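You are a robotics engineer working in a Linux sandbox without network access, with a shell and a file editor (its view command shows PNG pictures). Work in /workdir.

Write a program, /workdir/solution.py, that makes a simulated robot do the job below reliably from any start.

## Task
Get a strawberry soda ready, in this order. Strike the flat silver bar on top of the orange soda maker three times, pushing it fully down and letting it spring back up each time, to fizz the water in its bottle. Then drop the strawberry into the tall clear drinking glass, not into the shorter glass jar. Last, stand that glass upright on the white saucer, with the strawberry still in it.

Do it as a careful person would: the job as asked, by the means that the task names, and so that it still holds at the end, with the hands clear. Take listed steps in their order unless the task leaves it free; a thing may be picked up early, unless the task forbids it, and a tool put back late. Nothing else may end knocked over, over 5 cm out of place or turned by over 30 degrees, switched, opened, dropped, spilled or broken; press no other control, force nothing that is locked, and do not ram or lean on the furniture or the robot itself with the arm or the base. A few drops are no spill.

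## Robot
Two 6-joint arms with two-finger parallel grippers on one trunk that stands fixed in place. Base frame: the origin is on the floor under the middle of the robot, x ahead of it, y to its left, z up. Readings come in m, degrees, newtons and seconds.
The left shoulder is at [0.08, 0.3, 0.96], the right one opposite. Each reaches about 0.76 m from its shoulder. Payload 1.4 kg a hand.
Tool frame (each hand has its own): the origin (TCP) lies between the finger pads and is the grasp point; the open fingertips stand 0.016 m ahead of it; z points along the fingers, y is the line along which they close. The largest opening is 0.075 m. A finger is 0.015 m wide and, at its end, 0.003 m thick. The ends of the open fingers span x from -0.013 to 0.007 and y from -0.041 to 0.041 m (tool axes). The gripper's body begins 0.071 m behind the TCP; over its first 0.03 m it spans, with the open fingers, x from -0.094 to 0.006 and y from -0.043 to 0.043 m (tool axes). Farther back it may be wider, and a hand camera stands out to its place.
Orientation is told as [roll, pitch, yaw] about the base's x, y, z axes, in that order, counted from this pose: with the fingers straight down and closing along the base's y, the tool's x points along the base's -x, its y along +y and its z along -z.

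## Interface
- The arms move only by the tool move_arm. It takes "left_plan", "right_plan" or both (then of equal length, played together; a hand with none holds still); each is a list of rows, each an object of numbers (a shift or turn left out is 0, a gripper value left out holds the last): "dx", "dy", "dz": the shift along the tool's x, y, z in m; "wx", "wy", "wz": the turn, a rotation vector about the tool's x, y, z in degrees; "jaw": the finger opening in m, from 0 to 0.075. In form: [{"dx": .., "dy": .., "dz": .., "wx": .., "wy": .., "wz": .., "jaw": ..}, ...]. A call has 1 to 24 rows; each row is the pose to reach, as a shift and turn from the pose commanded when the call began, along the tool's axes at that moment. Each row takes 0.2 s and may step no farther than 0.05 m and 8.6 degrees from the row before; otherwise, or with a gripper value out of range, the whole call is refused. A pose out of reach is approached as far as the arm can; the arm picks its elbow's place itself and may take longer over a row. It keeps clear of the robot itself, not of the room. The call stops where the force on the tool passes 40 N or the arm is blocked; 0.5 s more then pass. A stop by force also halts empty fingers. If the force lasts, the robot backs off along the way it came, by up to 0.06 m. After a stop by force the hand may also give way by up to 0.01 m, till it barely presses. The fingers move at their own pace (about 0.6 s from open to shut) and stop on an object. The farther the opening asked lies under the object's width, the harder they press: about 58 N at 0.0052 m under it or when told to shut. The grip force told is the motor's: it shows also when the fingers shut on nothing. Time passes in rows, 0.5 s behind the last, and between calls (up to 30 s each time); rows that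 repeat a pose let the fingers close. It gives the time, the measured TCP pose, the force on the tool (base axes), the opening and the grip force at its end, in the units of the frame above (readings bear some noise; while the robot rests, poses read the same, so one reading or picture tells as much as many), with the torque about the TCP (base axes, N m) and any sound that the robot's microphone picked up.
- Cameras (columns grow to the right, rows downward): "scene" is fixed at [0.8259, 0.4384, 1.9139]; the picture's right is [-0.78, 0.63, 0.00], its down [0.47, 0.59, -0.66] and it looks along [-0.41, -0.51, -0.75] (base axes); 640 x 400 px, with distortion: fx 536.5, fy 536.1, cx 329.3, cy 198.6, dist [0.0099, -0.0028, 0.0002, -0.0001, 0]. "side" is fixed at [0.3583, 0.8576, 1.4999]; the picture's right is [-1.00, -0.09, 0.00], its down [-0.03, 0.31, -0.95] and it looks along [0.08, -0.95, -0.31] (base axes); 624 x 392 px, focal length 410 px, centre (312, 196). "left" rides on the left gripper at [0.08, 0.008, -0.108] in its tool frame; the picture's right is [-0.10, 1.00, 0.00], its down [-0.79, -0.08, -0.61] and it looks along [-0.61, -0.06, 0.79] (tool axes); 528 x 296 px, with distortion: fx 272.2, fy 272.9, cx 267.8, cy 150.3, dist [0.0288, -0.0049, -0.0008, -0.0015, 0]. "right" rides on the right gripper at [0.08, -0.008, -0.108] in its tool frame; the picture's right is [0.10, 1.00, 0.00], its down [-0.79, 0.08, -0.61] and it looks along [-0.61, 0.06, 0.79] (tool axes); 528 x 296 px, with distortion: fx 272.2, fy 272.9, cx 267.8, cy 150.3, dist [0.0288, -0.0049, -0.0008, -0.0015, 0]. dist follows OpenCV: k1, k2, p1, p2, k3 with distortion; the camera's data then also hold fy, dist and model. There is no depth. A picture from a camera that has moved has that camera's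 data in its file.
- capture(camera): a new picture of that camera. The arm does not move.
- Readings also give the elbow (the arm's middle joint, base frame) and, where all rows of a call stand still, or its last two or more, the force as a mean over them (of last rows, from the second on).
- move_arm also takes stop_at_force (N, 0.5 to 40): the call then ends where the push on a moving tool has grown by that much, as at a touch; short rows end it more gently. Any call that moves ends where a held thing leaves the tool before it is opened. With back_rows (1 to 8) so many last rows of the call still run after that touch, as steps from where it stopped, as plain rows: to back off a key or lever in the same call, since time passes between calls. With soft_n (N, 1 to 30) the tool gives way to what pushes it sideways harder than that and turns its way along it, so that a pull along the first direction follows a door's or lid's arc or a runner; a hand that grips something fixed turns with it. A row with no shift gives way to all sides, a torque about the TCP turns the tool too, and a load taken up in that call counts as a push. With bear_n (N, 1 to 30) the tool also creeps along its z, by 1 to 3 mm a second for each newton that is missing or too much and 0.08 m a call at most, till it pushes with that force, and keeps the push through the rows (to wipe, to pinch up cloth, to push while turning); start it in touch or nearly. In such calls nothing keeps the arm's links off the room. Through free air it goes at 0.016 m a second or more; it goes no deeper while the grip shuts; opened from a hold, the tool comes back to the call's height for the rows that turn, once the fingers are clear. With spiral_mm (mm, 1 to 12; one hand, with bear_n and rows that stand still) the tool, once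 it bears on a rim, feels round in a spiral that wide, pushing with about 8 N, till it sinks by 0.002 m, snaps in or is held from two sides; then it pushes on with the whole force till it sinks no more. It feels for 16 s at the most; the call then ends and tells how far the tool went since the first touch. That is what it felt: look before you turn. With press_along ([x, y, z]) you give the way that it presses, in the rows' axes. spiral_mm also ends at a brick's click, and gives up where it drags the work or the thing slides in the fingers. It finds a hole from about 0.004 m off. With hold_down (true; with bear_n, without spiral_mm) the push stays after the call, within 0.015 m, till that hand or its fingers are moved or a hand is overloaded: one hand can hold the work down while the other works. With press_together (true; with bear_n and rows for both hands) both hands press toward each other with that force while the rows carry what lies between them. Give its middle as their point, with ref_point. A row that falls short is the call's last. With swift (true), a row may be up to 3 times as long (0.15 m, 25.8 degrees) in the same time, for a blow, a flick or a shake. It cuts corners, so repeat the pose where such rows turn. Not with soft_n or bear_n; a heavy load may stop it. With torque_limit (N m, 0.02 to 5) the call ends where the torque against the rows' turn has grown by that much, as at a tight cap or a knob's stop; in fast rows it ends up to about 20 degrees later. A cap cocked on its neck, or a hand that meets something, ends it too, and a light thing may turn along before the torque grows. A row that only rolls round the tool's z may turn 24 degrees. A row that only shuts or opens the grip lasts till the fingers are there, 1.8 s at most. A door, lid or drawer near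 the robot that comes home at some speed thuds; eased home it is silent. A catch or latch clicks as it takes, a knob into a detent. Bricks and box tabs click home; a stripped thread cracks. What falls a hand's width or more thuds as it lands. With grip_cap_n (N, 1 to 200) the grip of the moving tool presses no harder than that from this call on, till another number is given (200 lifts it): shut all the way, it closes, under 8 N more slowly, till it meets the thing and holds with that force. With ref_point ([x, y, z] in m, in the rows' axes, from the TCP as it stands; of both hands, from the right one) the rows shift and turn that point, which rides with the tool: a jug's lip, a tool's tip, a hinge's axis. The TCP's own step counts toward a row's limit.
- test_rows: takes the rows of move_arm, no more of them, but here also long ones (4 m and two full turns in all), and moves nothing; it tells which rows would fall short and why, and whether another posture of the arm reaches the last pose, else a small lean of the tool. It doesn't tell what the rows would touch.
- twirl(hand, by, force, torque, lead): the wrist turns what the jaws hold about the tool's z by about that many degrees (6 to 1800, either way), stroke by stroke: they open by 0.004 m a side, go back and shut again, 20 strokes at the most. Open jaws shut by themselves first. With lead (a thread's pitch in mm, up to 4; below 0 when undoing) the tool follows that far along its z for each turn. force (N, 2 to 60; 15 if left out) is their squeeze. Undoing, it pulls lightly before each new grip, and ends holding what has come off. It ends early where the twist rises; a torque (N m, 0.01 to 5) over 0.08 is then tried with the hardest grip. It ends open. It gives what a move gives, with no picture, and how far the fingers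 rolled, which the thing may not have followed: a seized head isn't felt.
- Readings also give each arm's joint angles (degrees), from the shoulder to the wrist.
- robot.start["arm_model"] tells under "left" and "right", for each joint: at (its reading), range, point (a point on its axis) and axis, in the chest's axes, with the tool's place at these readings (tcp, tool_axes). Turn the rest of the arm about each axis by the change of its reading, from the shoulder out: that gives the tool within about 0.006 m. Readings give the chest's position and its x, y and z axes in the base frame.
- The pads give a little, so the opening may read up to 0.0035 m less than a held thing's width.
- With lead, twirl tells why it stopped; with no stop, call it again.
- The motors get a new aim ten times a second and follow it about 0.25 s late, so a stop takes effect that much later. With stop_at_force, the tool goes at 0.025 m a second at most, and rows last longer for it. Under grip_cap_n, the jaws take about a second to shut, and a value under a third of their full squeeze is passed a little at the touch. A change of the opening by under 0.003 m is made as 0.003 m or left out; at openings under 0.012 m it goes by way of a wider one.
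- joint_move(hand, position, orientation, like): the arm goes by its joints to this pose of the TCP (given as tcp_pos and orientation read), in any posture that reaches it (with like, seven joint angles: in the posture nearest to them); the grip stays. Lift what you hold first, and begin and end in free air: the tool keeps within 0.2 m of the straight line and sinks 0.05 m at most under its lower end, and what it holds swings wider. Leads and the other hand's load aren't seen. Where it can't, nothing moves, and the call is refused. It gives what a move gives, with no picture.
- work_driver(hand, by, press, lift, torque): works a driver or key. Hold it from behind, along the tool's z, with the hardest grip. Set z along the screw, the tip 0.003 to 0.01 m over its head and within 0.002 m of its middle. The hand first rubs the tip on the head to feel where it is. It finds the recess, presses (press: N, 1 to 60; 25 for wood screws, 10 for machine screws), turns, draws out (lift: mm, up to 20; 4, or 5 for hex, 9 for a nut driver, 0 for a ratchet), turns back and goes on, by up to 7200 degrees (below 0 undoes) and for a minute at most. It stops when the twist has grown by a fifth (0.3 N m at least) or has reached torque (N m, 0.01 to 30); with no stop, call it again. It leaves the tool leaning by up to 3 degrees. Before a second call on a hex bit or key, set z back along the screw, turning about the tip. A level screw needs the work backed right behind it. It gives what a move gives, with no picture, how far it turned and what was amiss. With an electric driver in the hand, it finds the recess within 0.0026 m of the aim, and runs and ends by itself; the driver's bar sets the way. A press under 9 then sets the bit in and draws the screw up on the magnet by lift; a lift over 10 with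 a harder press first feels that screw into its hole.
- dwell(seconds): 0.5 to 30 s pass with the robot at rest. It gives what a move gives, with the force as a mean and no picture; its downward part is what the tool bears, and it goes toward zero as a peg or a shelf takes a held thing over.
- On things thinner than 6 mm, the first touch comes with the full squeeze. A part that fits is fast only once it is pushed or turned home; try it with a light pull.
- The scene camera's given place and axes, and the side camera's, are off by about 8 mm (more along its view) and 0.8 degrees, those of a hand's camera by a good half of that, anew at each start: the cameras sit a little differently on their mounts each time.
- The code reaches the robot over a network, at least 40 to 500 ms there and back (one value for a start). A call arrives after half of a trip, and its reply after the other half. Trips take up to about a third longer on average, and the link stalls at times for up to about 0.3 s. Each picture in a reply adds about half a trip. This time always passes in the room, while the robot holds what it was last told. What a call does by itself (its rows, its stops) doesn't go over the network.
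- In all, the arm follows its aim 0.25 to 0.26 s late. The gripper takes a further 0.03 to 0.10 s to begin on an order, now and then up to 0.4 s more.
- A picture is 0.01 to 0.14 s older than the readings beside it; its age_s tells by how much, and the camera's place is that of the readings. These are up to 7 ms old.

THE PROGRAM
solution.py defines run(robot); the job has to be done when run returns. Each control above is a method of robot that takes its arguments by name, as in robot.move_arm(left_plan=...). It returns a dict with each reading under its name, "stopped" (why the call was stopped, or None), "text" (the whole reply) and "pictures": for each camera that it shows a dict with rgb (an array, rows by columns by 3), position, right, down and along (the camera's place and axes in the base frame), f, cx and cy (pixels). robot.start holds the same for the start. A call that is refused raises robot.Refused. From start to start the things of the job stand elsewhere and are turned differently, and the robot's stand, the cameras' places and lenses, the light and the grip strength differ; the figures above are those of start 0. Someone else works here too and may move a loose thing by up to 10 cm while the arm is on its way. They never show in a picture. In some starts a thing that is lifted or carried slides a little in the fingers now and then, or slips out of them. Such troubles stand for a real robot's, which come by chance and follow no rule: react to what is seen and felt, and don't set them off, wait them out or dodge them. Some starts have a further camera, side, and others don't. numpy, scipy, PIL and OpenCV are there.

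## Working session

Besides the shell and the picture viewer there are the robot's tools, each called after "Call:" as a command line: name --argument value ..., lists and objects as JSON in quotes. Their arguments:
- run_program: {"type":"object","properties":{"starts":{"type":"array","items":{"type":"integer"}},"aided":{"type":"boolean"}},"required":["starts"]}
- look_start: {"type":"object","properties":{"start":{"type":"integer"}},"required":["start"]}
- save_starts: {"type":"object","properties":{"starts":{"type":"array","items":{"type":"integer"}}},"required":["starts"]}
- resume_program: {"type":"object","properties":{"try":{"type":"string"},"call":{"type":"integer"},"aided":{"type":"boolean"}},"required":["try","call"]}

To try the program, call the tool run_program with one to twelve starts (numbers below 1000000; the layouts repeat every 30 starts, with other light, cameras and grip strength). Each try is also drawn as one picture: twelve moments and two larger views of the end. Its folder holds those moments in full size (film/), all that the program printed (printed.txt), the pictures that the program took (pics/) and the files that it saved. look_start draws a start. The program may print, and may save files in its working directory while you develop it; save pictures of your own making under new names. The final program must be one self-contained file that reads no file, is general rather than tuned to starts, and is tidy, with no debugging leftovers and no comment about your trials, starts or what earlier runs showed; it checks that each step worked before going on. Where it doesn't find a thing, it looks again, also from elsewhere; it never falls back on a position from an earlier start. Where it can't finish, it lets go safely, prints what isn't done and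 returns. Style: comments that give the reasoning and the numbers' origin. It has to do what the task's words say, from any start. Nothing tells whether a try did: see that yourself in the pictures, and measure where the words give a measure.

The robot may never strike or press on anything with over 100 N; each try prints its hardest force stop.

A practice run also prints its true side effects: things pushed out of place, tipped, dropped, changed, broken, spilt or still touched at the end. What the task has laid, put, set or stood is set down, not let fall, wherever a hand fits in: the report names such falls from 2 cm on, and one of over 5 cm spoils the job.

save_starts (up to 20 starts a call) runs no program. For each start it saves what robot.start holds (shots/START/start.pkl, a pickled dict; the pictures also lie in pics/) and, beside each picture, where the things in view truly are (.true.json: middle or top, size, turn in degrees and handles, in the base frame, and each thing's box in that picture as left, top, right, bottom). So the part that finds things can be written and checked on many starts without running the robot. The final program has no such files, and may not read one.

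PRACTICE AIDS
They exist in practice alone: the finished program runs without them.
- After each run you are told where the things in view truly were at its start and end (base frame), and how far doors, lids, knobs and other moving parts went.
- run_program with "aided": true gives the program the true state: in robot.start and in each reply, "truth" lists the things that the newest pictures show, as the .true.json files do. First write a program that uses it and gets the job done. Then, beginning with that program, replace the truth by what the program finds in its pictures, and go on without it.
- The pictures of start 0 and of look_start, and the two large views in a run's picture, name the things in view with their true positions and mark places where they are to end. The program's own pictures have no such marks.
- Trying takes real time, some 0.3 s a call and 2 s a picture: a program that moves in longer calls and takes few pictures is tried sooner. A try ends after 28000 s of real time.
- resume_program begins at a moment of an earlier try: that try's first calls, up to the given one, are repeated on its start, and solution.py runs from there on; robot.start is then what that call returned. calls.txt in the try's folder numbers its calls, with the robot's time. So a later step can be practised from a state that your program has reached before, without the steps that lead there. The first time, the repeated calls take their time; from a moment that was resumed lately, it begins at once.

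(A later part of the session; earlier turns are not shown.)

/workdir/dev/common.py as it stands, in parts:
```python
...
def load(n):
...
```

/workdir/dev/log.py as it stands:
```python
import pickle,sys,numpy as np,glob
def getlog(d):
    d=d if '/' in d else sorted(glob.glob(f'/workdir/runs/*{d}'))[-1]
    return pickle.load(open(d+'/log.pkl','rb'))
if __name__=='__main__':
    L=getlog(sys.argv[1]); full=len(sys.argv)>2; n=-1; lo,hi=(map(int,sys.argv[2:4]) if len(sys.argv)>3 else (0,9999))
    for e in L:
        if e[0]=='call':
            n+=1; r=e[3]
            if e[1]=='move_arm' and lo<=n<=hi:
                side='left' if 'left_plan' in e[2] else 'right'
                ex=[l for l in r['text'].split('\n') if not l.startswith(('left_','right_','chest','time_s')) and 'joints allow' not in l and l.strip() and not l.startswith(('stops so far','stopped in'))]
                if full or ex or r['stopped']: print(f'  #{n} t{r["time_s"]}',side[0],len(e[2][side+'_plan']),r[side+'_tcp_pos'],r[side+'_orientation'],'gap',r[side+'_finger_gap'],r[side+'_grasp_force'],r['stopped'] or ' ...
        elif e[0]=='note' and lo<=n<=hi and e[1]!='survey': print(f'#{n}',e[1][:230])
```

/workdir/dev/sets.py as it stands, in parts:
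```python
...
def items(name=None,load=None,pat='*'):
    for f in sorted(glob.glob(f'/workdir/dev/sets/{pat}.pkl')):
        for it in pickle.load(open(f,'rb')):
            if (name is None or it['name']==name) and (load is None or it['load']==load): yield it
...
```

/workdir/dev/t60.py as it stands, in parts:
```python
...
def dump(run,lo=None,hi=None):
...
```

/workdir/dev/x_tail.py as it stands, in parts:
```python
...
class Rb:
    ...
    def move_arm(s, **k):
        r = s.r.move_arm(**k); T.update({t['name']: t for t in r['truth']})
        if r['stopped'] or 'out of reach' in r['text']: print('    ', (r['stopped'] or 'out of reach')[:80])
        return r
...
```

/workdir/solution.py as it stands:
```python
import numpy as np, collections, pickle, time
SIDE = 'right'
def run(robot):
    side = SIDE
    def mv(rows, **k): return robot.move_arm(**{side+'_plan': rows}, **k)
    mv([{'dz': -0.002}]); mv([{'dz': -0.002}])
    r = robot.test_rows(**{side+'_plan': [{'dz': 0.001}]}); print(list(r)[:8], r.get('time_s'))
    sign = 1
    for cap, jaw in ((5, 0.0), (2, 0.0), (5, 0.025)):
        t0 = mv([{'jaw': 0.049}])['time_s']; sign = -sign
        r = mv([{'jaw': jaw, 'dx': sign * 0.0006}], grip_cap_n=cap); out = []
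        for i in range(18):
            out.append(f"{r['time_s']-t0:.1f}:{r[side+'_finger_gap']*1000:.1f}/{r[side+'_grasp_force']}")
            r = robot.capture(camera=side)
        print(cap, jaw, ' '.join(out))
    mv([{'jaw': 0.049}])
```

Call:
resume_program --try "078_start38" --call 87

```text
start 38: the program crashed; ended at 140 s after 6 calls; force stops 0; side effects: berry is still touched; picture: runs/086_start38/film.png
truly, at the start (base frame, m): soda maker lever middle [0.766, 0.17, 1.245], turned to -0.0 degrees (shut 0.0, open 8.0); strawberry middle [0.449, 0.058, 0.905], turned 106.0 degrees; water glass middle [0.548, -0.074, 0.945], turned -32.0 degrees; saucer middle [0.564, 0.209, 0.902], turned 97.0 degrees; berry bowl middle [0.53, -0.55, 0.916], turned 90.0 degrees; utensil drawer middle [0.6, 0.4, 0.748], slid to 0.0 (shut 0.0, open 0.359); spoon drawer middle [0.601, -0.185, 0.748], slid to 0.0 (shut 0.0, open 0.359); scrub brush middle [0.51, 0.59, 0.925], turned 90.0 degrees; ice maker water jug middle [0.709, -0.306, 0.995], turned -90.0 degrees; ice bin middle [0.71, -0.194, 0.965], turned -90.0 degrees
truly, at the end (base frame, m): soda maker lever middle [0.766, 0.17, 1.245], turned to -0.0 degrees (shut 0.0, open 8.0); strawberry middle [0.449, 0.057, 0.906], turned 105.0 degrees; water glass middle [0.548, -0.074, 0.945], turned -32.0 degrees; saucer middle [0.564, 0.209, 0.902], turned 97.0 degrees; soda maker bottle middle [0.73, 0.17, 1.012], turned -90.0 degrees; spoon drawer middle [0.601, -0.185, 0.748], slid to 0.0 (shut 0.0, open 0.359); scrub brush middle [0.51, 0.59, 0.925], turned 90.0 degrees; ice bin middle [0.71, -0.194, 0.965], turned -90.0 degrees; soda maker seal middle [0.73, 0.17, 1.138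], slid to -0.0 (shut 0.0, open 0.008); utensil drawer middle [0.6, 0.4, 0.748], slid to 0.0 (shut 0.0, open 0.359); soda maker middle [0.78, 0.17, 1.055], turned -90.0 degrees
truly, parts that move: soda maker lever turns from 0 (shut) to 8 (open) degrees: -0 at the start, -0 to -0 on the way, -0 at the end; utensil drawer slides from 0 (shut) to 359 (open) mm: 0 at the start, 0 to 0 on the way, 0 at the end; spoon drawer slides from 0 (shut) to 359 (open) mm: 0 at the start, 0 to 0 on the way, 0 at the end; soda maker seal slides from 0 (shut) to 8 (open) mm: -0 at the start, -0 to -0 on the way, -0 at the end
['stopped', 'text', 'every row is in reach', 'pictures'] None
Traceback (most recent call last):
  File "solution.py", line 13, in run
    out.append(f"{r['time_s']-t0:.1f}:{r[side+'_finger_gap']*1000:.1f}/{r[side+'_grasp_force']}")
                  ~^^^^^^^^^^
KeyError: 'time_s'
```

```bash
cd /workdir && python3 - <<'EOF'
import pickle, collections
log = [s[-1] for s in pickle.load(open('runs/082_start38/rig.pkl','rb'))]
by = collections.defaultdict(list)
for t,g,f,l in log: by[g].append((t,f,l))
for g in sorted(by):
    v = by[g]; print(g, len(v), 'F %.1f-%.1f' % (min(x[1] for x in v), max(x[1] for x in v)), sorted(collections.Counter(str(x[0])+x[2] for x in v).items()))
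print(' '.join(f'{g}{l}' for t,g,f,l in log))
for under, log in pickle.load(open('runs/085_start38/rig.pkl','rb')):
    print(under, sorted(collections.Counter(str(x[1])+x[4] for x in log).items()))
EOF
ls -t dev/*.py | head -30; sed -n 1,60p dev/t73.py
```

```text
24.7 22 F 4.4-6.0 [('2.4', 17), ('2.5', 4), ('2.6', 1)]
24.8 7 F 4.2-5.0 [('2.2', 6), ('2.3', 1)]
25.0 8 F 3.4-4.3 [('2.2', 5), ('2.3', 2), ('2.4', 1)]
25.2 19 F 2.4-4.2 [('2.0', 6), ('2.2', 10), ('2.3', 3)]
25.3 48 F 2.0-3.5 [('2.0', 29), ('2.1', 2), ('2.2', 13), ('2.3', 2), ('2.3L', 1), ('2.4', 1)]
25.5 15 F 2.1-3.1 [('2.0', 6), ('2.1', 3), ('2.3L', 2), ('2.4L', 2), ('2.5L', 1), ('2.7L', 1)]
25.7 36 F 1.5-2.8 [('2.0', 14), ('2.1', 4), ('2.2', 14), ('2.3', 2), ('2.4L', 1), ('2.5L', 1)]
25.8 12 F 1.3-2.4 [('2.0', 5), ('2.1', 2), ('2.2', 4), ('2.4', 1)]
26.7 11 F 0.0-0.1 [('2.2', 8), ('2.3', 2), ('2.4', 1)]
26.9 22 F 0.0-0.1 [('2.2', 16), ('2.3', 6)]
24.8 26.9 26.9 25.5L 24.7 24.7 24.7 26.7 26.7 26.7 26.7 26.7 26.7 25.3 25.2 24.8 26.9 26.9 26.9 26.9 26.9 26.9 25.3L 25.8 26.9 26.9 26.9 25.5 25.8 25.5 25.7 26.7 25.3 25.7 25.3 25.7 25.3 25.7 25.2 25.8 25.3 25.7 25.3 25.8 25.3 25.8 26.7 25.3 25.7 25.3 25.7 25.3 25.2 24.8 26.9 25.3 25.8 25.3 25.7 25.3 25.7 24.7 25.3 25.2 25.5 25.2 25.7 25.3 25.8 25.3 25.8 26.9 25.3 25.2 25.7 24.7 25.3 25.7 25.3 25.0 25.5L 25.3 25.2 25.5 25.2 25.7L 25.3 25.7 25.3 25.7 25.3 25.7 24.7 26.7 25.3 25.7 25.3 25.7 24.7 25.2 25.7 24.7 24.7 26.7 26.7 25.3 25.7 24.7 25.3 25.0 25.5L 24.7 25.3 25.7 25.3 25.7 25.3 25.0 25.5L 24.7 25.3 25.0 24.8 26.9 25.3 25.8 25.3 25.7 25.3 25.7 24.7 25.3 25.7 25.2 25.7 24.7 24.7 25.3 25.2 24.8 26.9 26.9 26.9 26.9 26.9 26.9 25.3 25.2 25.7 25.3 25.7 24.7 25.3 25.7 24.7 25.3 25.2 25.7 25.2 25.7 24.7 25.3 25.2 25.5 25.2 25.7 24.7 24.7 24.7 25.3 25.0 24.8 25.5 24.7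 25.3 25.0 25.5L 25.2 25.7 25.3 25.0 24.8 25.5 25.2 25.7L 25.2 25.7 25.3 25.7 25.3 25.0 25.5 25.8 25.3 25.5L 25.8 25.5 25.8 26.9 26.9
0.0002 [('1.2', 1), ('1.4', 22), ('1.5', 4), ('1.6', 5), ('1.7', 4)]
0.0006 [('1.2', 1), ('1.4', 16), ('1.5', 2), ('1.6', 11), ('1.7', 3), ('1.8', 1), ('1.8L', 1), ('2.4L', 1)]
0.001 [('1.2', 2), ('1.4', 14), ('1.5', 1), ('1.6', 11), ('1.7', 3), ('1.8', 1), ('1.9', 1), ('1.9L', 2), ('2.5L', 1)]
0.0015 [('1.4', 7), ('1.5', 4), ('1.6', 20), ('1.7', 4), ('1.8', 1)]
0.0022 [('1.4', 7), ('1.5', 3), ('1.6', 14), ('1.7', 2), ('1.8', 9), ('1.9', 1)]
dev/rig15.py
dev/rig14.py
dev/rig13.py
dev/rigtail.py
dev/rig12.py
dev/p4_job.py
dev/p3_arm.py
dev/t80.py
dev/t73.py
dev/t72.py
dev/t71.py
dev/mk2.py
dev/replay72.py
dev/t70.py
dev/mkreplay.py
dev/t69.py
dev/t68.py
dev/t67.py
dev/t66.py
dev/t65.py
dev/t64.py
dev/t63.py
dev/t62.py
dev/t61.py
dev/t60.py
dev/force4.py
dev/t59.py
dev/t58.py
dev/p2_find.py
dev/t57.py
import sys,glob,os,numpy as np
from log import getlog
from scipy.spatial.transform import Rotation as Ro
for d in sorted(sum([glob.glob(f'/workdir/runs/{p}_*') for p in sys.argv[1:]],[])):
    if not os.path.exists(d+'/log.pkl'): continue
    L=getlog(d); calls=[e for e in L if e[0]=='call']; n=-1
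    for e in L:
        if e[0]=='call': n+=1
        elif e[0]=='note' and e[1].startswith('strawberry gap'):
            c=calls[n]; s='left' if 'left_plan' in c[2] else 'right'; r=c[3]; p=calls[n-1][3]; pp=calls[n-2][3]
            def rel(r):
                b=[t for t in r.get('truth',[]) if t['name']=='strawberry']
                return (np.array(b[0]['centre'])*1000,b[0]['tilt'],b[0]['yaw']) if b else (np.full(3,np.nan),0,0)
            A=Ro.from_euler('xyz',p[s+'_orientation'],degrees=True).as_matrix()@np.diag([-1.,1,-1])
            mv=(rel(r)[0]-rel(p)[0])@A; at=(rel(p)[0]-1000*np.array(p[s+'_tcp_pos']))@A
            one=p['time_s']-pp['time_s']
            nx=[x[3] for x in calls[n+1:n+3] if x[1]=='move_arm']
            print(d.split('/')[-1],n,s[0],f"row {one:.1f} shut {r['time_s']-p['time_s']-one+0.2:.1f} from {p[s+'_finger_gap']*1000:.1f}",f"{r[s+'_finger_gap']*1000:.1f}/{r[s+'_grasp_force']:.1f}",' '.join(f"{x[s+'_finger_gap']*1000:.1f}/{x[s+'_grasp_force']:.1f}" for x in nx),'moved',mv.round().astype(int),'at',at.round().astype(int),'tilt',-p[s+'_orientation'][1],'yaw',round((rel(p)[2]-p[s+'_orientation'][2])%90),'dyaw',rel(r)[2]-rel(p)[2])
```

```bash
cd /workdir && cat > dev/rig16.py <<'EOF'
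import numpy as np, collections, pickle, time
N = 75
def run(robot):
    side = min(('left', 'right'), key=lambda s: robot.start[s + '_tcp_pos'][2]); T = [robot.start['time_s']]
    def mv(rows, **k):
        r = robot.move_arm(**{side+'_plan': rows}, **k)
        out = (round(r['time_s'] - T[0], 1), round(r[side+'_finger_gap'] * 1000, 1), r[side+'_grasp_force'], 'L' if r['stopped'] else '')
        T[0] = r['time_s']
        return out
    mv([{'dz': -0.002}])
    mv([{'jaw': 0.032}], grip_cap_n=5)
    log = []; empty = 0; rng = np.random.default_rng(1)
    for i in range(N):
        aim = rng.uniform(0.0242, 0.0258)
        a = mv([{'jaw': aim + 0.006}])
        b = mv([{'jaw': a[1] / 1000 - 0.0019}])
        c = mv([{'jaw': b[1] / 1000 - 0.0019}])
        d = mv([{'dz': -0.0005}, {'dz': -0.001}, {'dz': -0.001}, {'dz': -0.0005}, {}, {}])
        log.append((aim, a, b, c, d))
        if c[1] < 25.3 and c[2] < 0.6: empty += 1
        if empty >= 2: break
    pickle.dump(log, open('rig.pkl', 'wb'))
    print(len(log), 'steps', sorted(collections.Counter(round(x[1][1] - x[2][1]) for x in log).items()), sorted(collections.Counter(round(x[2][1] - x[3][1], 1) for x in log).items()))
    print('open err', np.percentile([x[1][1] - 6 - x[0] * 1000 for x in log], [0, 10, 50, 90, 100]).round(1))
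    print('times', sorted(collections.Counter(x[3][0] for x in log).items()), 'L', [(x[2], x[3], x[4]) for x in log if x[3][3] or x[4][3]][:6])
    print('changed', [(x[2], x[3], x[4]) for x in log if abs(x[3][1] - x[4][1]) > 0.4][:8])
    by = collections.defaultdict(list)
    for x in log: by[round((x[2][1] - 3) * 2) / 2].append(x[4])
    print({k: (len(v), round(np.mean([q[1] for q in v]), 1), round(np.mean([q[2] for q in v]), 1)) for k, v in sorted(by.items())})
    mv([{'jaw': 0.049}])
EOF
cp dev/rig16.py solution.py
```

```text
(no output)
```

Call:
resume_program --try "078_start38" --call 87

```text
start 38: the program ran to its end; ended at 154 s after 15 calls; force stops 0; side effects: berry broken; picture: runs/087_start38/film.png
truly, at the start (base frame, m): soda maker lever middle [0.766, 0.17, 1.245], turned to -0.0 degrees (shut 0.0, open 8.0); strawberry middle [0.449, 0.058, 0.905], turned 106.0 degrees; water glass middle [0.548, -0.074, 0.945], turned -32.0 degrees; saucer middle [0.564, 0.209, 0.902], turned 97.0 degrees; berry bowl middle [0.53, -0.55, 0.916], turned 90.0 degrees; utensil drawer middle [0.6, 0.4, 0.748], slid to 0.0 (shut 0.0, open 0.359); spoon drawer middle [0.601, -0.185, 0.748], slid to 0.0 (shut 0.0, open 0.359); scrub brush middle [0.51, 0.59, 0.925], turned 90.0 degrees; ice maker water jug middle [0.709, -0.306, 0.995], turned -90.0 degrees; ice bin middle [0.71, -0.194, 0.965], turned -90.0 degrees
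truly, at the end (base frame, m): soda maker lever middle [0.766, 0.17, 1.245], turned to -0.0 degrees (shut 0.0, open 8.0); strawberry middle [0.45, 0.057, 0.905], turned 105.0 degrees; water glass middle [0.548, -0.074, 0.945], turned -32.0 degrees; saucer middle [0.564, 0.209, 0.902], turned 97.0 degrees; soda maker bottle middle [0.73, 0.17, 1.012], turned -90.0 degrees; spoon drawer middle [0.601, -0.185, 0.748], slid to 0.0 (shut 0.0, open 0.359); scrub brush middle [0.51, 0.59, 0.925], turned 90.0 degrees; ice bin middle [0.71, -0.194, 0.965], turned -90.0 degrees; soda maker seal middle [0.73, 0.17, 1.138], slid to -0.0 (shut 0.0, open 0.008); utensil drawer middle [0.6, 0.4, 0.748], slid to 0.0 (shut 0.0, open 0.359); soda maker middle [0.78, 0.17, 1.055], turned -90.0 degrees
truly, parts that move: soda maker lever turns from 0 (shut) to 8 (open) degrees: -0 at the start, -0 to -0 on the way, -0 at the end; utensil drawer slides from 0 (shut) to 359 (open) mm: 0 at the start, 0 to 0 on the way, 0 at the end; spoon drawer slides from 0 (shut) to 359 (open) mm: 0 at the start, 0 to 0 on the way, 0 at the end; soda maker seal slides from 0 (shut) to 8 (open) mm: -0 at the start, -0 to -0 on the way, -0 at the end
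3 steps [(1, 2), (4, 1)] [(2.1, 1), (3.9, 1), (4.0, 1)]
open err [-1.8 -1.5 -0.1  0.8  1. ]
times [(0.8, 1), (0.9, 1), (1.8, 1)] L []
changed [((1.4, 30.9, 0.1, ''), (0.9, 27.0, 0.1, ''), (1.8, 29.9, 0.1, '')), ((1.4, 29.2, 0.1, ''), (0.8, 25.2, 0.0, ''), (1.8, 28.2, 0.0, ''))]
{23.0: (1, np.float64(24.1), np.float64(0.1)), 26.0: (1, np.float64(28.2), np.float64(0.0)), 28.0: (1, np.float64(29.9), np.float64(0.1))}
```

```bash
cd /workdir && python3 - <<'EOF'
import pickle
for x in pickle.load(open('runs/087_start38/rig.pkl','rb')): print(x)
EOF
ls dev/old; sed -n 1,50p dev/x_tail.py
```

```text
(0.02501891459952041, (1.0, 32.0, 0.0, ''), (1.4, 30.9, 0.1, ''), (0.9, 27.0, 0.1, ''), (1.8, 29.9, 0.1, ''))
(0.025720741914121496, (0.9, 29.9, 0.1, ''), (0.8, 26.2, 0.9, ''), (1.8, 24.1, 0.0, ''), (1.8, 24.1, 0.1, ''))
(0.024430655380351413, (1.0, 30.3, 0.1, ''), (1.4, 29.2, 0.1, ''), (0.8, 25.2, 0.0, ''), (1.8, 28.2, 0.0, ''))
final_c11a.py
p0_head.py
p0_head_c7.py
p0_head_c9.py
p1_vis.py
p1_vis_c6.py
p1_vis_c7.py
p1_vis_c9.py
p2_find.py
p2_find_c5.py
p2_find_c6.py
p2_find_c7.py
p2_find_c8.py
p2_find_c9.py
p3_arm.py
p3_arm_c10.py
p3_arm_c11.py
p3_arm_c7.py
p3_arm_c9.py
p4_job.py
p4_job_c10.py
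p4_job_c11.py
p4_job_c5.py
p4_job_c6.py
p4_job_c7.py
p4_job_c8.py
p4_job_c9.py

def note(*a, **k): print(*[x.round(4) if isinstance(x, np.ndarray) else x for x in a])
T = {}
def lever(): return T['soda maker lever']['now'], T['soda maker lever']['centre']
class Rb:
    def __init__(s, r): s.r = r; s.start = r.start
    def move_arm(s, **k):
        r = s.r.move_arm(**k); T.update({t['name']: t for t in r['truth']})
        if r['stopped'] or 'out of reach' in r['text']: print('    ', (r['stopped'] or 'out of reach')[:80])
        return r
def run(robot):
    job = Job(Rb(robot)); arm = max(job.arms, key=lambda a: a.place[2])
    place, axes = arm.place - 0.008 * UP, arm.axes
    for _ in range(5): job.strike(arm, place, axes)
```

```bash
cd /workdir && cat > dev/rig17.py <<'EOF'
import numpy as np, collections, pickle, time
def run(robot):
    side = 'left'; T = [robot.start['time_s']]
    def rd(r):
        out = (round(r['time_s'] - T[0], 1), round(r[side+'_finger_gap'] * 1000, 1)); T[0] = r['time_s']; return out
    def mv(rows, **k): return rd(robot.move_arm(**{side+'_plan': rows}, **k))
    for cap in (5, 200):
        for d in (1.2, 1.7, 2.4, 2.9, 3.1, 3.5, 4.1, 4.6, 5.2, 6.1, 7.1):
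            out = []
            for i in range(4):
                mv([{'jaw': 0.040}], grip_cap_n=cap); mv([{'jaw': 0.030}]); g = rd(robot.dwell(seconds=1))[1]
                a = mv([{'jaw': (g - d) / 1000}]); b = rd(robot.dwell(seconds=1.5))
                out.append(f'{g}:{g-a[1]:.1f}[{a[0]}]' + (f'>{g-b[1]:.1f}' if abs(a[1] - b[1]) > 0.25 else ''))
            print(cap, d, ' '.join(out))
EOF
cp dev/rig17.py solution.py
```

```text
(no output)
```

Call:
resume_program --try "078_start38" --call 87

```text
start 38: the program ran to its end; ended at 742 s after 440 calls; force stops 0; side effects: none; picture: runs/088_start38/film.png
truly, at the start (base frame, m): soda maker lever middle [0.766, 0.17, 1.245], turned to -0.0 degrees (shut 0.0, open 8.0); strawberry middle [0.449, 0.058, 0.905], turned 106.0 degrees; water glass middle [0.548, -0.074, 0.945], turned -32.0 degrees; saucer middle [0.564, 0.209, 0.902], turned 97.0 degrees; berry bowl middle [0.53, -0.55, 0.916], turned 90.0 degrees; utensil drawer middle [0.6, 0.4, 0.748], slid to 0.0 (shut 0.0, open 0.359); spoon drawer middle [0.601, -0.185, 0.748], slid to 0.0 (shut 0.0, open 0.359); scrub brush middle [0.51, 0.59, 0.925], turned 90.0 degrees; ice maker water jug middle [0.709, -0.306, 0.995], turned -90.0 degrees; ice bin middle [0.71, -0.194, 0.965], turned -90.0 degrees
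truly, at the end (base frame, m): soda maker lever middle [0.766, 0.17, 1.245], turned to -0.0 degrees (shut 0.0, open 8.0); strawberry middle [0.449, 0.058, 0.905], turned 106.0 degrees; water glass middle [0.548, -0.074, 0.945], turned -32.0 degrees; saucer middle [0.564, 0.209, 0.902], turned 97.0 degrees; soda maker bottle middle [0.73, 0.17, 1.012], turned -90.0 degrees; scrub brush middle [0.51, 0.59, 0.925], turned 90.0 degrees; ice bin middle [0.71, -0.194, 0.965], turned -90.0 degrees; soda maker seal middle [0.73, 0.17, 1.138], slid to -0.0 (shut 0.0, open 0.008); utensil drawer middle [0.6, 0.4, 0.748], slid to 0.0 (shut 0.0, open 0.359); soda maker middle [0.78, 0.17, 1.055], turned -90.0 degrees
truly, parts that move: soda maker lever turns from 0 (shut) to 8 (open) degrees: -0 at the start, -0 to -0 on the way, -0 at the end; utensil drawer slides from 0 (shut) to 359 (open) mm: 0 at the start, 0 to 0 on the way, 0 at the end; spoon drawer slides from 0 (shut) to 359 (open) mm: 0 at the start, 0 to 0 on the way, 0 at the end; soda maker seal slides from 0 (shut) to 8 (open) mm: -0 at the start, -0 to -0 on the way, -0 at the end
5 1.2 30.9:0.0[0.8] 29.9:0.0[0.8] 29.9:0.0[0.8] 29.9:0.0[0.8]
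5 1.7 29.9:0.8[1.5] 31.1:4.1[0.8]>1.0 31.1:1.0[1.4] 30.1:1.0[1.3]
5 2.4 30.1:3.1[1.4] 30.1:3.9[1.3] 31.1:4.1[1.4] 31.1:3.0[1.4]
5 2.9 31.1:4.1[0.8] 30.1:3.9[1.3] 30.1:3.9[1.3] 30.1:3.9[0.8]
5 3.1 31.1:4.1[1.3] 30.1:3.9[1.3] 30.9:3.9[1.4] 29.9:3.9[0.8]
5 3.5 29.9:3.9[1.4] 31.3:4.1[0.8] 31.3:4.1[1.3] 30.3:4.1[1.3]
5 4.1 30.3:4.1[1.0] 30.3:4.1[0.9] 31.3:4.1[1.4] 30.3:4.1[1.0]
5 4.6 30.3:3.1[1.0] 30.3:4.1[1.0] 30.3:4.1[1.0] 30.3:4.1[1.1]
5 5.2 30.3:6.2[0.8] 30.3:4.1[1.1] 30.3:4.1[1.0] 31.3:3.9[0.9]
5 6.1 31.3:7.0[1.1] 30.3:6.0[1.0] 30.3:7.0[1.0] 30.3:7.0[1.0]
5 7.1 30.3:7.0[1.0] 30.3:7.0[1.0] 30.3:7.0[1.0] 30.3:7.0[1.0]
200 1.2 30.3:0.0[0.8] 30.3:0.0[0.9] 30.3:0.0[1.0] 30.3:0.0[0.8]
200 1.7 30.3:0.0[0.8] 30.3:0.0[0.8] 30.3:0.0[0.8] 30.3:0.0[0.9]
200 2.4 30.3:2.9[0.8] 30.3:2.9[1.4] 30.3:2.9[0.8] 30.3:2.9[1.4]
200 2.9 30.3:2.9[0.8] 30.3:2.9[0.8] 30.3:2.9[1.4] 30.3:2.9[1.3]
200 3.1 30.3:2.9[0.8] 30.3:2.9[1.3] 30.3:2.9[1.3] 30.3:2.9[1.4]
200 3.5 30.3:3.9[0.9] 30.3:3.9[1.3] 30.3:3.9[0.8] 30.3:3.9[0.8]
200 4.1 30.3:3.9[1.1] 30.3:3.9[0.8] 30.3:3.9[0.8] 30.3:3.9[1.0]
200 4.6 30.3:5.0[0.8] 30.3:5.0[1.0] 30.3:5.0[0.8] 30.3:5.0[0.8]
200 5.2 30.3:5.0[0.8] 30.3:5.0[1.1] 30.3:5.0[1.0] 30.3:5.0[1.1]
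200 6.1 30.3:6.0[1.0] 30.3:6.0[1.2] 30.3:6.0[1.0] 30.3:6.0[1.0]
200 7.1 30.3:7.0[1.1] 30.3:7.0[1.0] 30.3:7.0[1.0] 30.3:7.0[1.2]
```

```bash
cd /workdir/runs && for d in 06[3-9]_* 07[0-7]_*; do echo "== $d: $(wc -l < $d/printed.txt) lines; $(ls $d | tr '\n' ' ')"; done; ls /workdir/dev/x*.py /workdir/dev/e?.py /workdir/dev/f?.py -lt | head -5; ls -lt /workdir/*.py /tmp/*.py 2>/dev/null | head
```

```text
== 063_start50: 6 lines; calls.txt film film.png printed.txt solution.py 
== 064_start70: 7 lines; calls.txt film film.png printed.txt solution.py 
== 065_start52: 7 lines; calls.txt film film.png printed.txt solution.py 
== 066_start70: 4 lines; calls.txt film film.png printed.txt solution.py 
== 067_start52: 4 lines; calls.txt film film.png printed.txt solution.py 
== 068_start70: 13 lines; calls.txt film film.png printed.txt solution.py 
== 069_start52: 13 lines; calls.txt film film.png printed.txt solution.py 
== 070_start70: 2 lines; calls.txt film film.png printed.txt solution.py 
== 071_start52: 9 lines; calls.txt film film.png printed.txt solution.py 
== 072_start70: 1 lines; calls.txt film film.png printed.txt solution.py 
== 073_start52: 1 lines; calls.txt film film.png printed.txt solution.py 
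== 074_start52: 2 lines; calls.txt film film.png printed.txt solution.py 
== 075_start70: 2 lines; calls.txt film film.png printed.txt solution.py 
== 076_start52: 1 lines; calls.txt film film.png printed.txt solution.py 
== 077_start70: 1 lines; calls.txt film film.png printed.txt solution.py 
-rw-r--r-- 1 agent agent 2984 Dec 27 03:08 /workdir/dev/ev.py
-rw-r--r-- 1 agent agent  657 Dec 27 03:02 /workdir/dev/x_tail.py
-rw-r--r-- 1 agent agent  732 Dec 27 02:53 /workdir/dev/x_head.py
-rw-r--r-- 1 agent agent  782 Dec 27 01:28 /workdir/dev/x1.py
-rw-r--r-- 1 agent agent  322 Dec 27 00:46 /workdir/dev/ed.py
-rw-r--r-- 1 agent agent  817 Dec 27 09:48 /workdir/solution.py
-rw-r--r-- 1 agent agent 2810 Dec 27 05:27 /tmp/e.py
```

```bash
cd /workdir/runs && for d in 064_* 066_* 067_* 068_* 069_* 070_* 071_*; do echo "== $d"; grep -v '^import' $d/solution.py | tail -14 | cut -c1-200; echo --; cut -c1-330 $d/printed.txt; done 2>&1 | head -150
```

```text
== 064_start70
def run(robot):
    s = 'left' if robot.start['left_tcp_pos'][2] < 0.95 else 'right'
    def mv(jaw, n=1, **k):
        return robot.move_arm(**{s + '_plan': [{'jaw': jaw}] * n}, **k)
    def f(r): return f"{r[s + '_finger_gap'] * 1000:.1f}/{r[s + '_grasp_force']:.1f}"
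    for k in range(6):
        out = []
        if k: mv(0.049)
        for jaw in (0.0285, 0.0265, 0.0242, 0.0222, 0.0202, 0.0182):
            a = mv(jaw + 0.006, grip_cap_n=200); b = mv(jaw)
            out.append(f"({f(a)}) {f(b)}")
            if b[s + '_grasp_force'] > 2.5: break
        print(' '.join(out), '>', f(robot.dwell(seconds=0.5)))
    print([f(robot.move_arm(**{s + '_plan': [{'dz': -0.015}, {'dz': -0.03}]})) for _ in range(3)])
--
(34.7/0.0) 28.6/0.1 (32.5/0.1) 26.7/0.1 (30.7/0.0) 24.1/8.5 > 24.1/8.3
(34.2/0.1) 28.2/0.1 (32.3/0.1) 26.4/0.7 (30.4/0.1) 24.0/9.7 > 24.0/10.2
(34.0/0.0) 28.1/0.0 (31.9/0.0) 26.2/0.1 (30.1/0.1) 25.0/4.0 > 25.0/3.9
(34.9/0.1) 29.0/0.1 (31.9/0.1) 26.2/2.0 (30.1/0.2) 24.9/4.3 > 24.9/3.9
(34.9/0.0) 29.0/0.0 (32.9/0.1) 27.0/0.0 (30.0/0.1) 24.8/5.0 > 24.8/4.5
(34.8/0.1) 28.8/0.1 (32.9/0.1) 26.8/0.0 (29.8/0.1) 24.8/4.6 > 24.8/5.2
['24.8/5.4', '24.8/5.1', '24.8/5.8']
== 066_start70
def run(robot):
    s = 'left' if robot.start['left_tcp_pos'][2] < 0.95 else 'right'
    def mv(jaw, n=1, **k):
        return robot.move_arm(**{s + '_plan': [{'jaw': jaw}] * n}, **k)
    def f(r): return f"{r[s + '_finger_gap'] * 1000:.1f}/{r[s + '_grasp_force']:.1f}"
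    for jaw in (0.024, 0.0243, 0.0237):
        out = []
        for k in range(7):
            a = mv(0.049, grip_cap_n=200) if out or jaw != 0.024 else robot.start; b = mv(jaw)
            out.append(f"({a[s + '_finger_gap'] * 1000:.1f}) {f(b)}")
        print(jaw, ' '.join(out), '>', f(robot.dwell(seconds=0.5)))
    print([f(robot.move_arm(**{s + '_plan': [{'dz': -0.015}, {'dz': -0.03}]})) for _ in range(3)])
--
0.024 (48.6) 24.6/5.6 (48.6) 24.6/6.0 (48.6) 24.6/5.6 (48.6) 24.6/5.6 (48.6) 24.6/5.9 (48.6) 24.6/6.0 (48.6) 24.6/5.2 > 24.6/5.4
0.0243 (48.6) 24.4/6.6 (49.3) 24.0/9.6 (49.0) 24.9/4.5 (48.9) 24.8/4.4 (48.8) 24.3/0.1 (49.3) 24.3/0.1 (49.3) 24.3/0.1 > 24.3/0.0
0.0237 (49.3) 23.2/0.0 (49.3) 23.2/0.0 (49.3) 23.2/0.0 (49.3) 23.2/0.0 (49.3) 23.2/0.0 (49.3) 23.2/0.0 (49.3) 23.2/0.1 > 23.2/0.1
['23.2/0.0', '23.2/0.0', '23.2/0.0']
== 067_start52
def run(robot):
    s = 'left' if robot.start['left_tcp_pos'][2] < 0.95 else 'right'
    def mv(jaw, n=1, **k):
        return robot.move_arm(**{s + '_plan': [{'jaw': jaw}] * n}, **k)
    def f(r): return f"{r[s + '_finger_gap'] * 1000:.1f}/{r[s + '_grasp_force']:.1f}"
    for jaw in (0.024, 0.0243, 0.0237):
        out = []
        for k in range(7):
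            a = mv(0.049, grip_cap_n=200) if out or jaw != 0.024 else robot.start; b = mv(jaw)
            out.append(f"({a[s + '_finger_gap'] * 1000:.1f}) {f(b)}")
        print(jaw, ' '.join(out), '>', f(robot.dwell(seconds=0.5)))
    print([f(robot.move_arm(**{s + '_plan': [{'dz': -0.015}, {'dz': -0.03}]})) for _ in range(3)])
--
0.024 (50.0) 24.6/3.3 (48.6) 24.4/4.6 (49.4) 24.4/8.1 (49.4) 23.9/0.1 (49.0) 23.9/0.1 (49.0) 23.9/0.2 (49.0) 23.9/0.1 > 23.9/0.0
0.0243 (49.0) 23.9/0.0 (49.0) 23.9/0.0 (49.0) 23.9/0.1 (49.0) 23.9/0.0 (49.0) 23.9/0.1 (49.0) 23.9/0.0 (49.0) 23.9/0.1 > 23.9/0.1
0.0237 (49.0) 23.9/0.0 (49.0) 23.9/0.1 (49.0) 23.9/0.0 (49.0) 23.9/0.2 (49.0) 23.9/0.1 (49.0) 23.9/0.1 (49.0) 23.9/0.0 > 23.9/0.0
['23.9/0.0', '23.9/0.0', '23.9/0.1']
== 068_start70
def run(robot):
    s = 'left' if robot.start['left_tcp_pos'][2] < 0.95 else 'right'
    def mv(jaws, **k):
        return robot.move_arm(**{s + '_plan': [{'jaw': jaw} for jaw in jaws]}, **k)
    def f(r): return f"{r[s + '_finger_gap'] * 1000:.1f}/{r[s + '_grasp_force']:.1f}"
    for k in range(12):
        out = []
        if k: mv([0.049])
        a = mv([0.0445, 0.0385, 0.0325], grip_cap_n=200); out.append(f(a))
        for jaw in (0.0295, 0.0265, 0.0235, 0.0205):
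            b = mv([jaw] if k % 2 else [jaw + 0.006, jaw]); out.append(f(b))
            if b[s + '_grasp_force'] > 2.5: break
        print('A' if k % 2 else 'B', ' '.join(out), '>', f(robot.dwell(seconds=0.5)))
    print([f(robot.move_arm(**{s + '_plan': [{'dz': -0.015}, {'dz': -0.03}]})) for _ in range(3)])
--
B 32.3/0.0 29.8/0.1 26.8/0.5 23.7/9.4 > 23.7/9.7
A 32.7/0.0 29.7/0.1 26.7/0.0 23.8/8.1 > 23.8/7.9
B 32.9/0.0 29.8/0.1 26.8/0.0 23.7/9.1 > 23.7/9.3
A 32.7/0.0 29.7/0.0 26.7/0.0 24.1/6.3 > 24.1/7.2
B 32.1/0.0 29.1/0.1 26.2/0.6 24.1/6.3 > 24.1/6.0
A 32.3/0.0 29.3/0.1 26.2/0.2 23.8/8.8 > 23.8/8.6
B 32.9/0.0 29.8/0.0 26.8/0.0 23.8/9.0 > 23.8/9.0
A 32.9/0.1 29.8/0.1 26.8/0.0 24.1/6.4 > 24.1/7.0
B 32.1/0.1 29.1/0.0 26.8/0.1 23.8/0.4 19.3/7.1 > 19.3/7.0
A 32.4/0.0 29.4/0.1 26.4/0.0 23.4/0.2 20.7/1.6 > 20.7/1.5
B 32.7/0.1 29.5/0.0 26.2/0.1 23.2/0.0 20.6/2.4 > 20.6/1.9
A 32.5/0.1 29.5/0.0 26.6/0.1 23.6/0.0 17.1/16.4 > 20.6/0.1
['20.6/0.1', '20.6/0.0', '20.6/0.0']
== 069_start52
def run(robot):
    s = 'left' if robot.start['left_tcp_pos'][2] < 0.95 else 'right'
    def mv(jaws, **k):
        return robot.move_arm(**{s + '_plan': [{'jaw': jaw} for jaw in jaws]}, **k)
    def f(r): return f"{r[s + '_finger_gap'] * 1000:.1f}/{r[s + '_grasp_force']:.1f}"
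    for k in range(12):
        out = []
        if k: mv([0.049])
        a = mv([0.0445, 0.0385, 0.0325], grip_cap_n=200); out.append(f(a))
        for jaw in (0.0295, 0.0265, 0.0235, 0.0205):
            b = mv([jaw] if k % 2 else [jaw + 0.006, jaw]); out.append(f(b))
            if b[s + '_grasp_force'] > 2.5: break
        print('A' if k % 2 else 'B', ' '.join(out), '>', f(robot.dwell(seconds=0.5)))
    print([f(robot.move_arm(**{s + '_plan': [{'dz': -0.015}, {'dz': -0.03}]})) for _ in range(3)])
--
B 32.0/0.1 29.8/0.1 26.8/0.0 24.5/5.3 > 24.5/5.4
A 32.5/0.0 29.5/0.1 26.5/0.1 24.0/8.3 > 24.0/8.7
B 32.0/0.2 29.8/0.2 26.8/0.2 24.5/5.5 > 24.5/5.8
A 32.5/0.0 29.5/0.0 26.6/0.2 24.1/9.6 > 24.1/9.3
B 32.2/0.0 29.2/0.1 26.3/1.2 24.5/7.0 > 24.5/7.5
A 32.5/0.0 29.5/0.1 26.6/0.2 24.2/9.0 > 24.2/9.3
B 32.2/0.0 29.9/0.1 26.6/0.2 24.0/0.0 21.0/0.0 > 21.0/0.0
A 33.0/0.0 30.0/0.0 27.0/0.0 24.0/0.0 21.0/0.1 > 21.0/0.1
B 33.0/0.0 30.0/0.1 27.0/0.1 23.8/0.0 20.6/0.0 > 20.6/0.1
A 32.8/0.0 29.8/0.1 26.6/0.1 23.8/0.0 20.6/0.3 > 20.6/0.1
B 32.8/0.0 29.8/0.1 26.6/0.0 23.5/0.0 20.4/0.7 > 20.4/0.5
A 32.4/0.1 29.4/0.0 26.4/0.0 23.4/0.2 20.5/0.5 > 20.5/0.1
['20.5/0.8', '20.5/0.1', '20.5/0.3']
== 070_start70
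def run(robot):
    s = 'left' if robot.start['left_tcp_pos'][2] < 0.95 else 'right'
    def mv(jaws, **k):
        return robot.move_arm(**{s + '_plan': [{'jaw': jaw} for jaw in jaws]}, **k)
    def f(r): return f"{r[s + '_finger_gap'] * 1000:.1f}/{r[s + '_grasp_force']:.1f}"
    mv([0.043, 0.037], grip_cap_n=200)
    for k in range(24):
        out = []
        for jaw in (0.027, 0.026, 0.025, 0.024):
            mv([jaw + 0.006]); b = mv([jaw]); out.append(f(b))
            if b[s + '_grasp_force'] > 1.5: break
        print(' '.join(out), '>', f(robot.dwell(seconds=0.5)))
        if b[s + '_grasp_force'] < 0.5: break
    print([f(robot.move_arm(**{s + '_plan': [{'dz': -0.015}, {'dz': -0.03}]})) for _ in range(3)])
--
27.3/0.1 26.0/0.0 25.0/0.0 24.0/0.1 > 24.0/0.1
['24.0/0.1', '24.0/0.0', '24.0/0.1']
== 071_start52
def run(robot):
    s = 'left' if robot.start['left_tcp_pos'][2] < 0.95 else 'right'
    def mv(jaws, **k):
        return robot.move_arm(**{s + '_plan': [{'jaw': jaw} for jaw in jaws]}, **k)
    def f(r): return f"{r[s + '_finger_gap'] * 1000:.1f}/{r[s + '_grasp_force']:.1f}"
    mv([0.043, 0.037], grip_cap_n=200)
    for k in range(24):
        out = []
        for jaw in (0.027, 0.026, 0.025, 0.024):
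            mv([jaw + 0.006]); b = mv([jaw]); out.append(f(b))
            if b[s + '_grasp_force'] > 1.5: break
        print(' '.join(out), '>', f(robot.dwell(seconds=0.5)))
        if b[s + '_grasp_force'] < 0.5: break
    print([f(robot.move_arm(**{s + '_plan': [{'dz': -0.015}, {'dz': -0.03}]})) for _ in range(3)])
```

```bash
cd /workdir && cat > dev/rig18.py <<'EOF'
import numpy as np, collections, pickle, time
CASES = ((5, 0.026), (2, 0.026), (1, 0.026), (2, 0.0255), (1, 0.0255)); N = 70
def run(robot):
    side = min(('left', 'right'), key=lambda s: robot.start[s + '_tcp_pos'][2]); T = [robot.start['time_s']]
    def mv(rows, **k):
        r = robot.move_arm(**{side+'_plan': rows}, **k)
        out = (round(r['time_s'] - T[0], 1), round(r[side+'_finger_gap'] * 1000, 1), r[side+'_grasp_force'], 'L' if r['stopped'] else '')
        T[0] = r['time_s']
        return out
    mv([{'dz': -0.002}]); rng = np.random.default_rng(2); empty = 0; all_ = []
    for cap, order in CASES:
        log = []
        for i in range(N):
            o = mv([{'jaw': rng.uniform(0.037, 0.040)}], grip_cap_n=cap)
            s = mv([{'jaw': order}]); log.append(s + (o[1],))
            if s[1] < 25.4 and s[2] < 0.6: empty += 1
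            if empty >= 2: break
        all_.append((cap, order, log))
        print(cap, order, len(log), 'T', sorted(collections.Counter(str(s[0]) + s[3] for s in log).items()), '\n  F', sorted(collections.Counter(int(s[2]) for s in log).items()), 'L', [s for s in log if s[3]][:5])
        if empty >= 2: print('broken', log[-8:]); break
    pickle.dump(all_, open('rig.pkl', 'wb'))
    mv([{'jaw': 0.049}])
EOF
cp dev/rig18.py solution.py
```

```text
(no output)
```

Call:
resume_program --try "078_start38" --call 87

```text
start 38: the program ran to its end; ended at 198 s after 52 calls; force stops 0; side effects: berry broken; picture: runs/089_start38/film.png
truly, at the start (base frame, m): soda maker lever middle [0.766, 0.17, 1.245], turned to -0.0 degrees (shut 0.0, open 8.0); strawberry middle [0.449, 0.058, 0.905], turned 106.0 degrees; water glass middle [0.548, -0.074, 0.945], turned -32.0 degrees; saucer middle [0.564, 0.209, 0.902], turned 97.0 degrees; berry bowl middle [0.53, -0.55, 0.916], turned 90.0 degrees; utensil drawer middle [0.6, 0.4, 0.748], slid to 0.0 (shut 0.0, open 0.359); spoon drawer middle [0.601, -0.185, 0.748], slid to 0.0 (shut 0.0, open 0.359); scrub brush middle [0.51, 0.59, 0.925], turned 90.0 degrees; ice maker water jug middle [0.709, -0.306, 0.995], turned -90.0 degrees; ice bin middle [0.71, -0.194, 0.965], turned -90.0 degrees
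truly, at the end (base frame, m): soda maker lever middle [0.766, 0.17, 1.245], turned to -0.0 degrees (shut 0.0, open 8.0); strawberry middle [0.45, 0.056, 0.905], turned 105.0 degrees; water glass middle [0.548, -0.074, 0.945], turned -32.0 degrees; saucer middle [0.564, 0.209, 0.902], turned 97.0 degrees; soda maker bottle middle [0.73, 0.17, 1.012], turned -90.0 degrees; spoon drawer middle [0.601, -0.185, 0.748], slid to 0.0 (shut 0.0, open 0.359); scrub brush middle [0.51, 0.59, 0.925], turned 90.0 degrees; ice bin middle [0.71, -0.194, 0.965], turned -90.0 degrees; soda maker seal middle [0.73, 0.17, 1.138], slid to -0.0 (shut 0.0, open 0.008); utensil drawer middle [0.6, 0.4, 0.748], slid to 0.0 (shut 0.0, open 0.359); soda maker middle [0.78, 0.17, 1.055], turned -90.0 degrees
truly, parts that move: soda maker lever turns from 0 (shut) to 8 (open) degrees: -0 at the start, -0 to -0 on the way, -0 at the end; utensil drawer slides from 0 (shut) to 359 (open) mm: 0 at the start, 0 to 0 on the way, 0 at the end; spoon drawer slides from 0 (shut) to 359 (open) mm: 0 at the start, 0 to 0 on the way, 0 at the end; soda maker seal slides from 0 (shut) to 8 (open) mm: -0 at the start, -0 to -0 on the way, -0 at the end
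5 0.026 25 T [('1.2', 5), ('1.4', 16), ('1.5', 4)] 
  F [(0, 15), (1, 6), (2, 2), (3, 1), (27, 1)] L []
broken [(1.4, 25.7, 0.1, '', 38.6), (1.2, 26.5, 0.0, '', 38.6), (1.4, 24.7, 0.2, '', 37.6), (1.2, 25.7, 0.0, '', 37.6), (1.4, 25.7, 0.2, '', 38.6), (1.4, 26.5, 0.1, '', 39.6), (1.4, 26.5, 0.1, '', 39.6), (1.4, 24.7, 0.1, '', 37.6)]
```

```bash
cd /workdir && python3 - <<'EOF'
import pickle
for cap, order, log in pickle.load(open('runs/089_start38/rig.pkl','rb')):
    print(' '.join(f'{o}>{g}/{f}[{t}]' for t,g,f,l,o in log))
EOF
```

```text
38.9>26.2/1.0[1.5] 38.2>26.4/0.9[1.2] 39.3>26.4/0.8[1.4] 37.4>27.4/0.0[1.4] 38.4>25.8/1.9[1.4] 38.8>26.9/0.1[1.2] 37.7>25.3/3.2[1.5] 37.4>27.4/0.1[1.4] 37.4>25.8/2.0[1.2] 38.8>26.0/1.6[1.4] 38.9>26.2/1.4[1.4] 37.2>27.2/0.1[1.4] 38.2>25.7/1.6[1.4] 38.6>25.8/1.5[1.4] 37.9>25.3/2.3[1.5] 38.4>22.1/27.6[1.4] 39.6>26.5/0.1[1.5] 38.6>25.7/0.1[1.4] 38.6>26.5/0.0[1.2] 37.6>24.7/0.2[1.4] 37.6>25.7/0.0[1.2] 38.6>25.7/0.2[1.4] 39.6>26.5/0.1[1.4] 39.6>26.5/0.1[1.4] 37.6>24.7/0.1[1.4]
```

```bash
cd /workdir && cat > dev/rig19.py <<'EOF'
import numpy as np, collections, pickle, time
N = 120; D = 0.0027
def run(robot):
    side = min(('left', 'right'), key=lambda s: robot.start[s + '_tcp_pos'][2]); T = [robot.start['time_s']]
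    def mv(rows, **k):
        r = robot.move_arm(**{side+'_plan': rows}, **k)
        out = (round(r['time_s'] - T[0], 1), round(r[side+'_finger_gap'] * 1000, 1), r[side+'_grasp_force'], 'L' if r['stopped'] else '')
        T[0] = r['time_s']
        return out
    mv([{'dz': -0.002}])
    mv([{'jaw': 0.036}], grip_cap_n=200)
    log = []; empty = 0; rng = np.random.default_rng(1)
    for i in range(N):
        aim = rng.uniform(0.0248, 0.0266)
        a = mv([{'jaw': aim + 0.004}], grip_cap_n=200)
        c = mv([{'jaw': a[1] / 1000 - D}], grip_cap_n=5)
        d = mv([{'dz': -0.0005}, {'dz': -0.001}, {'dz': -0.001}, {'dz': -0.0005}, {}, {}])
        log.append((aim, a, c, d))
        if d[1] < 25.6 and d[2] < 0.6: empty += 1
        if empty >= 2: print('BROKEN', log[-5:]); break
    pickle.dump(log, open('rig.pkl', 'wb'))
    print(len(log), 'steps', sorted(collections.Counter(round((x[1][1] - x[2][1]) * 2) / 2 for x in log).items()))
    print('open err', np.percentile([x[1][1] - 4 - x[0] * 1000 for x in log], [0, 10, 50, 90, 100]).round(1))
    print('times', sorted(collections.Counter(x[2][0] for x in log).items()), 'L', [x[1:] for x in log if x[2][3] or x[3][3]][:6])
    print('changed', [x[1:] for x in log if abs(x[2][1] - x[3][1]) > 0.4][:6])
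    by = collections.defaultdict(list)
    for x in log: by[round((x[1][1] - 4) * 2) / 2].append(x[3])
    print({k: (len(v), float(round(np.mean([q[1] for q in v]), 1)), min(q[2] for q in v), max(q[2] for q in v)) for k, v in sorted(by.items())})
    mv([{'jaw': 0.049}])
EOF
cp dev/rig19.py solution.py
```

```text
(no output)
```

Call:
resume_program --try "078_start38" --call 87

```text
start 38: the program ran to its end; ended at 624 s after 363 calls; force stops 0; side effects: none; picture: runs/090_start38/film.png
truly, at the start (base frame, m): soda maker lever middle [0.766, 0.17, 1.245], turned to -0.0 degrees (shut 0.0, open 8.0); strawberry middle [0.449, 0.058, 0.905], turned 106.0 degrees; water glass middle [0.548, -0.074, 0.945], turned -32.0 degrees; saucer middle [0.564, 0.209, 0.902], turned 97.0 degrees; berry bowl middle [0.53, -0.55, 0.916], turned 90.0 degrees; utensil drawer middle [0.6, 0.4, 0.748], slid to 0.0 (shut 0.0, open 0.359); spoon drawer middle [0.601, -0.185, 0.748], slid to 0.0 (shut 0.0, open 0.359); scrub brush middle [0.51, 0.59, 0.925], turned 90.0 degrees; ice maker water jug middle [0.709, -0.306, 0.995], turned -90.0 degrees; ice bin middle [0.71, -0.194, 0.965], turned -90.0 degrees
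truly, at the end (base frame, m): soda maker lever middle [0.766, 0.17, 1.245], turned to -0.0 degrees (shut 0.0, open 8.0); strawberry middle [0.45, 0.054, 0.905], turned 104.0 degrees; water glass middle [0.548, -0.074, 0.945], turned -32.0 degrees; saucer middle [0.564, 0.209, 0.902], turned 97.0 degrees; soda maker bottle middle [0.73, 0.17, 1.012], turned -90.0 degrees; scrub brush middle [0.51, 0.59, 0.925], turned 90.0 degrees; ice bin middle [0.71, -0.194, 0.965], turned -90.0 degrees; soda maker seal middle [0.73, 0.17, 1.138], slid to -0.0 (shut 0.0, open 0.008); utensil drawer middle [0.6, 0.4, 0.748], slid to 0.0 (shut 0.0, open 0.359); soda maker middle [0.78, 0.17, 1.055], turned -90.0 degrees
truly, parts that move: soda maker lever turns from 0 (shut) to 8 (open) degrees: -0 at the start, -0 to -0 on the way, -0 at the end; utensil drawer slides from 0 (shut) to 359 (open) mm: 0 at the start, 0 to 0 on the way, 0 at the end; spoon drawer slides from 0 (shut) to 359 (open) mm: 0 at the start, 0 to 0 on the way, 0 at the end; soda maker seal slides from 0 (shut) to 8 (open) mm: -0 at the start, -0 to -0 on the way, -0 at the end
120 steps [(2.5, 4), (3.0, 23), (3.5, 43), (4.0, 50)]
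open err [-1.4 -0.4  0.   0.5  1.3]
times [(0.8, 35), (0.9, 8), (1.0, 1), (1.3, 50), (1.4, 26)] L []
changed []
{23.5: (1, 25.2, 3.1, 3.1), 24.0: (1, 24.8, 4.7, 4.7), 24.5: (6, 25.6, 0.9, 3.4), 25.0: (19, 25.8, 0.3, 2.8), 25.5: (16, 25.9, 0.0, 2.3), 26.0: (42, 26.3, 0.0, 1.7), 26.5: (32, 26.6, 0.0, 1.6), 27.0: (3, 27.2, 0.0, 0.3)}
```

```bash
cd /workdir && cat > dev/rig20.py <<'EOF'
import numpy as np, collections, pickle, time
N = 80; D = 0.0026
def run(robot):
    side = min(('left', 'right'), key=lambda s: robot.start[s + '_tcp_pos'][2]); T = [robot.start['time_s']]
    def mv(rows, **k):
        r = robot.move_arm(**{side+'_plan': rows}, **k)
        out = (round(r['time_s'] - T[0], 1), round(r[side+'_finger_gap'] * 1000, 1), r[side+'_grasp_force'], 'L' if r['stopped'] else '')
        T[0] = r['time_s']
        return out
    mv([{'dz': -0.002}])
    log = []; rng = np.random.default_rng(1)
    for i in range(N):
        a = mv([{'jaw': rng.uniform(0.0295, 0.0305)}], grip_cap_n=200); steps = []
        for k in range(14):
            c = mv([{'jaw': a[1] / 1000 - D}], grip_cap_n=5); steps.append((a[1], c))
            if c[2] > 2.5 or c[1] < 24: break
            a = mv([{'jaw': c[1] / 1000 + 0.003}], grip_cap_n=200)
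        d = mv([{'dz': -0.0005}, {'dz': -0.001}, {'dz': -0.001}, {'dz': -0.0005}, {}, {}])
        log.append((steps, d))
        if d[1] < 24 or d[2] < 0.6: print('ODD', log[-2:])
        if d[1] < 24: break
    pickle.dump(log, open('rig.pkl', 'wb'))
    print(len(log), 'grips; cycles', sorted(collections.Counter(len(x[0]) for x in log).items()))
    print('force', sorted(collections.Counter(int(x[1][2]) for x in log).items()), 'gap', np.percentile([x[1][1] for x in log], [0, 50, 100]))
    print('times', sorted(collections.Counter(s[1][0] for x in log for s in x[0]).items()), 'L', [x for x in log if x[1][3] or any(s[1][3] for s in x[0])][:4])
    print('changed', [x for x in log if abs(x[0][-1][1][1] - x[1][1]) > 0.4][:3])
    mv([{'jaw': 0.049}])
EOF
cp dev/rig20.py solution.py
```

```text
(no output)
```

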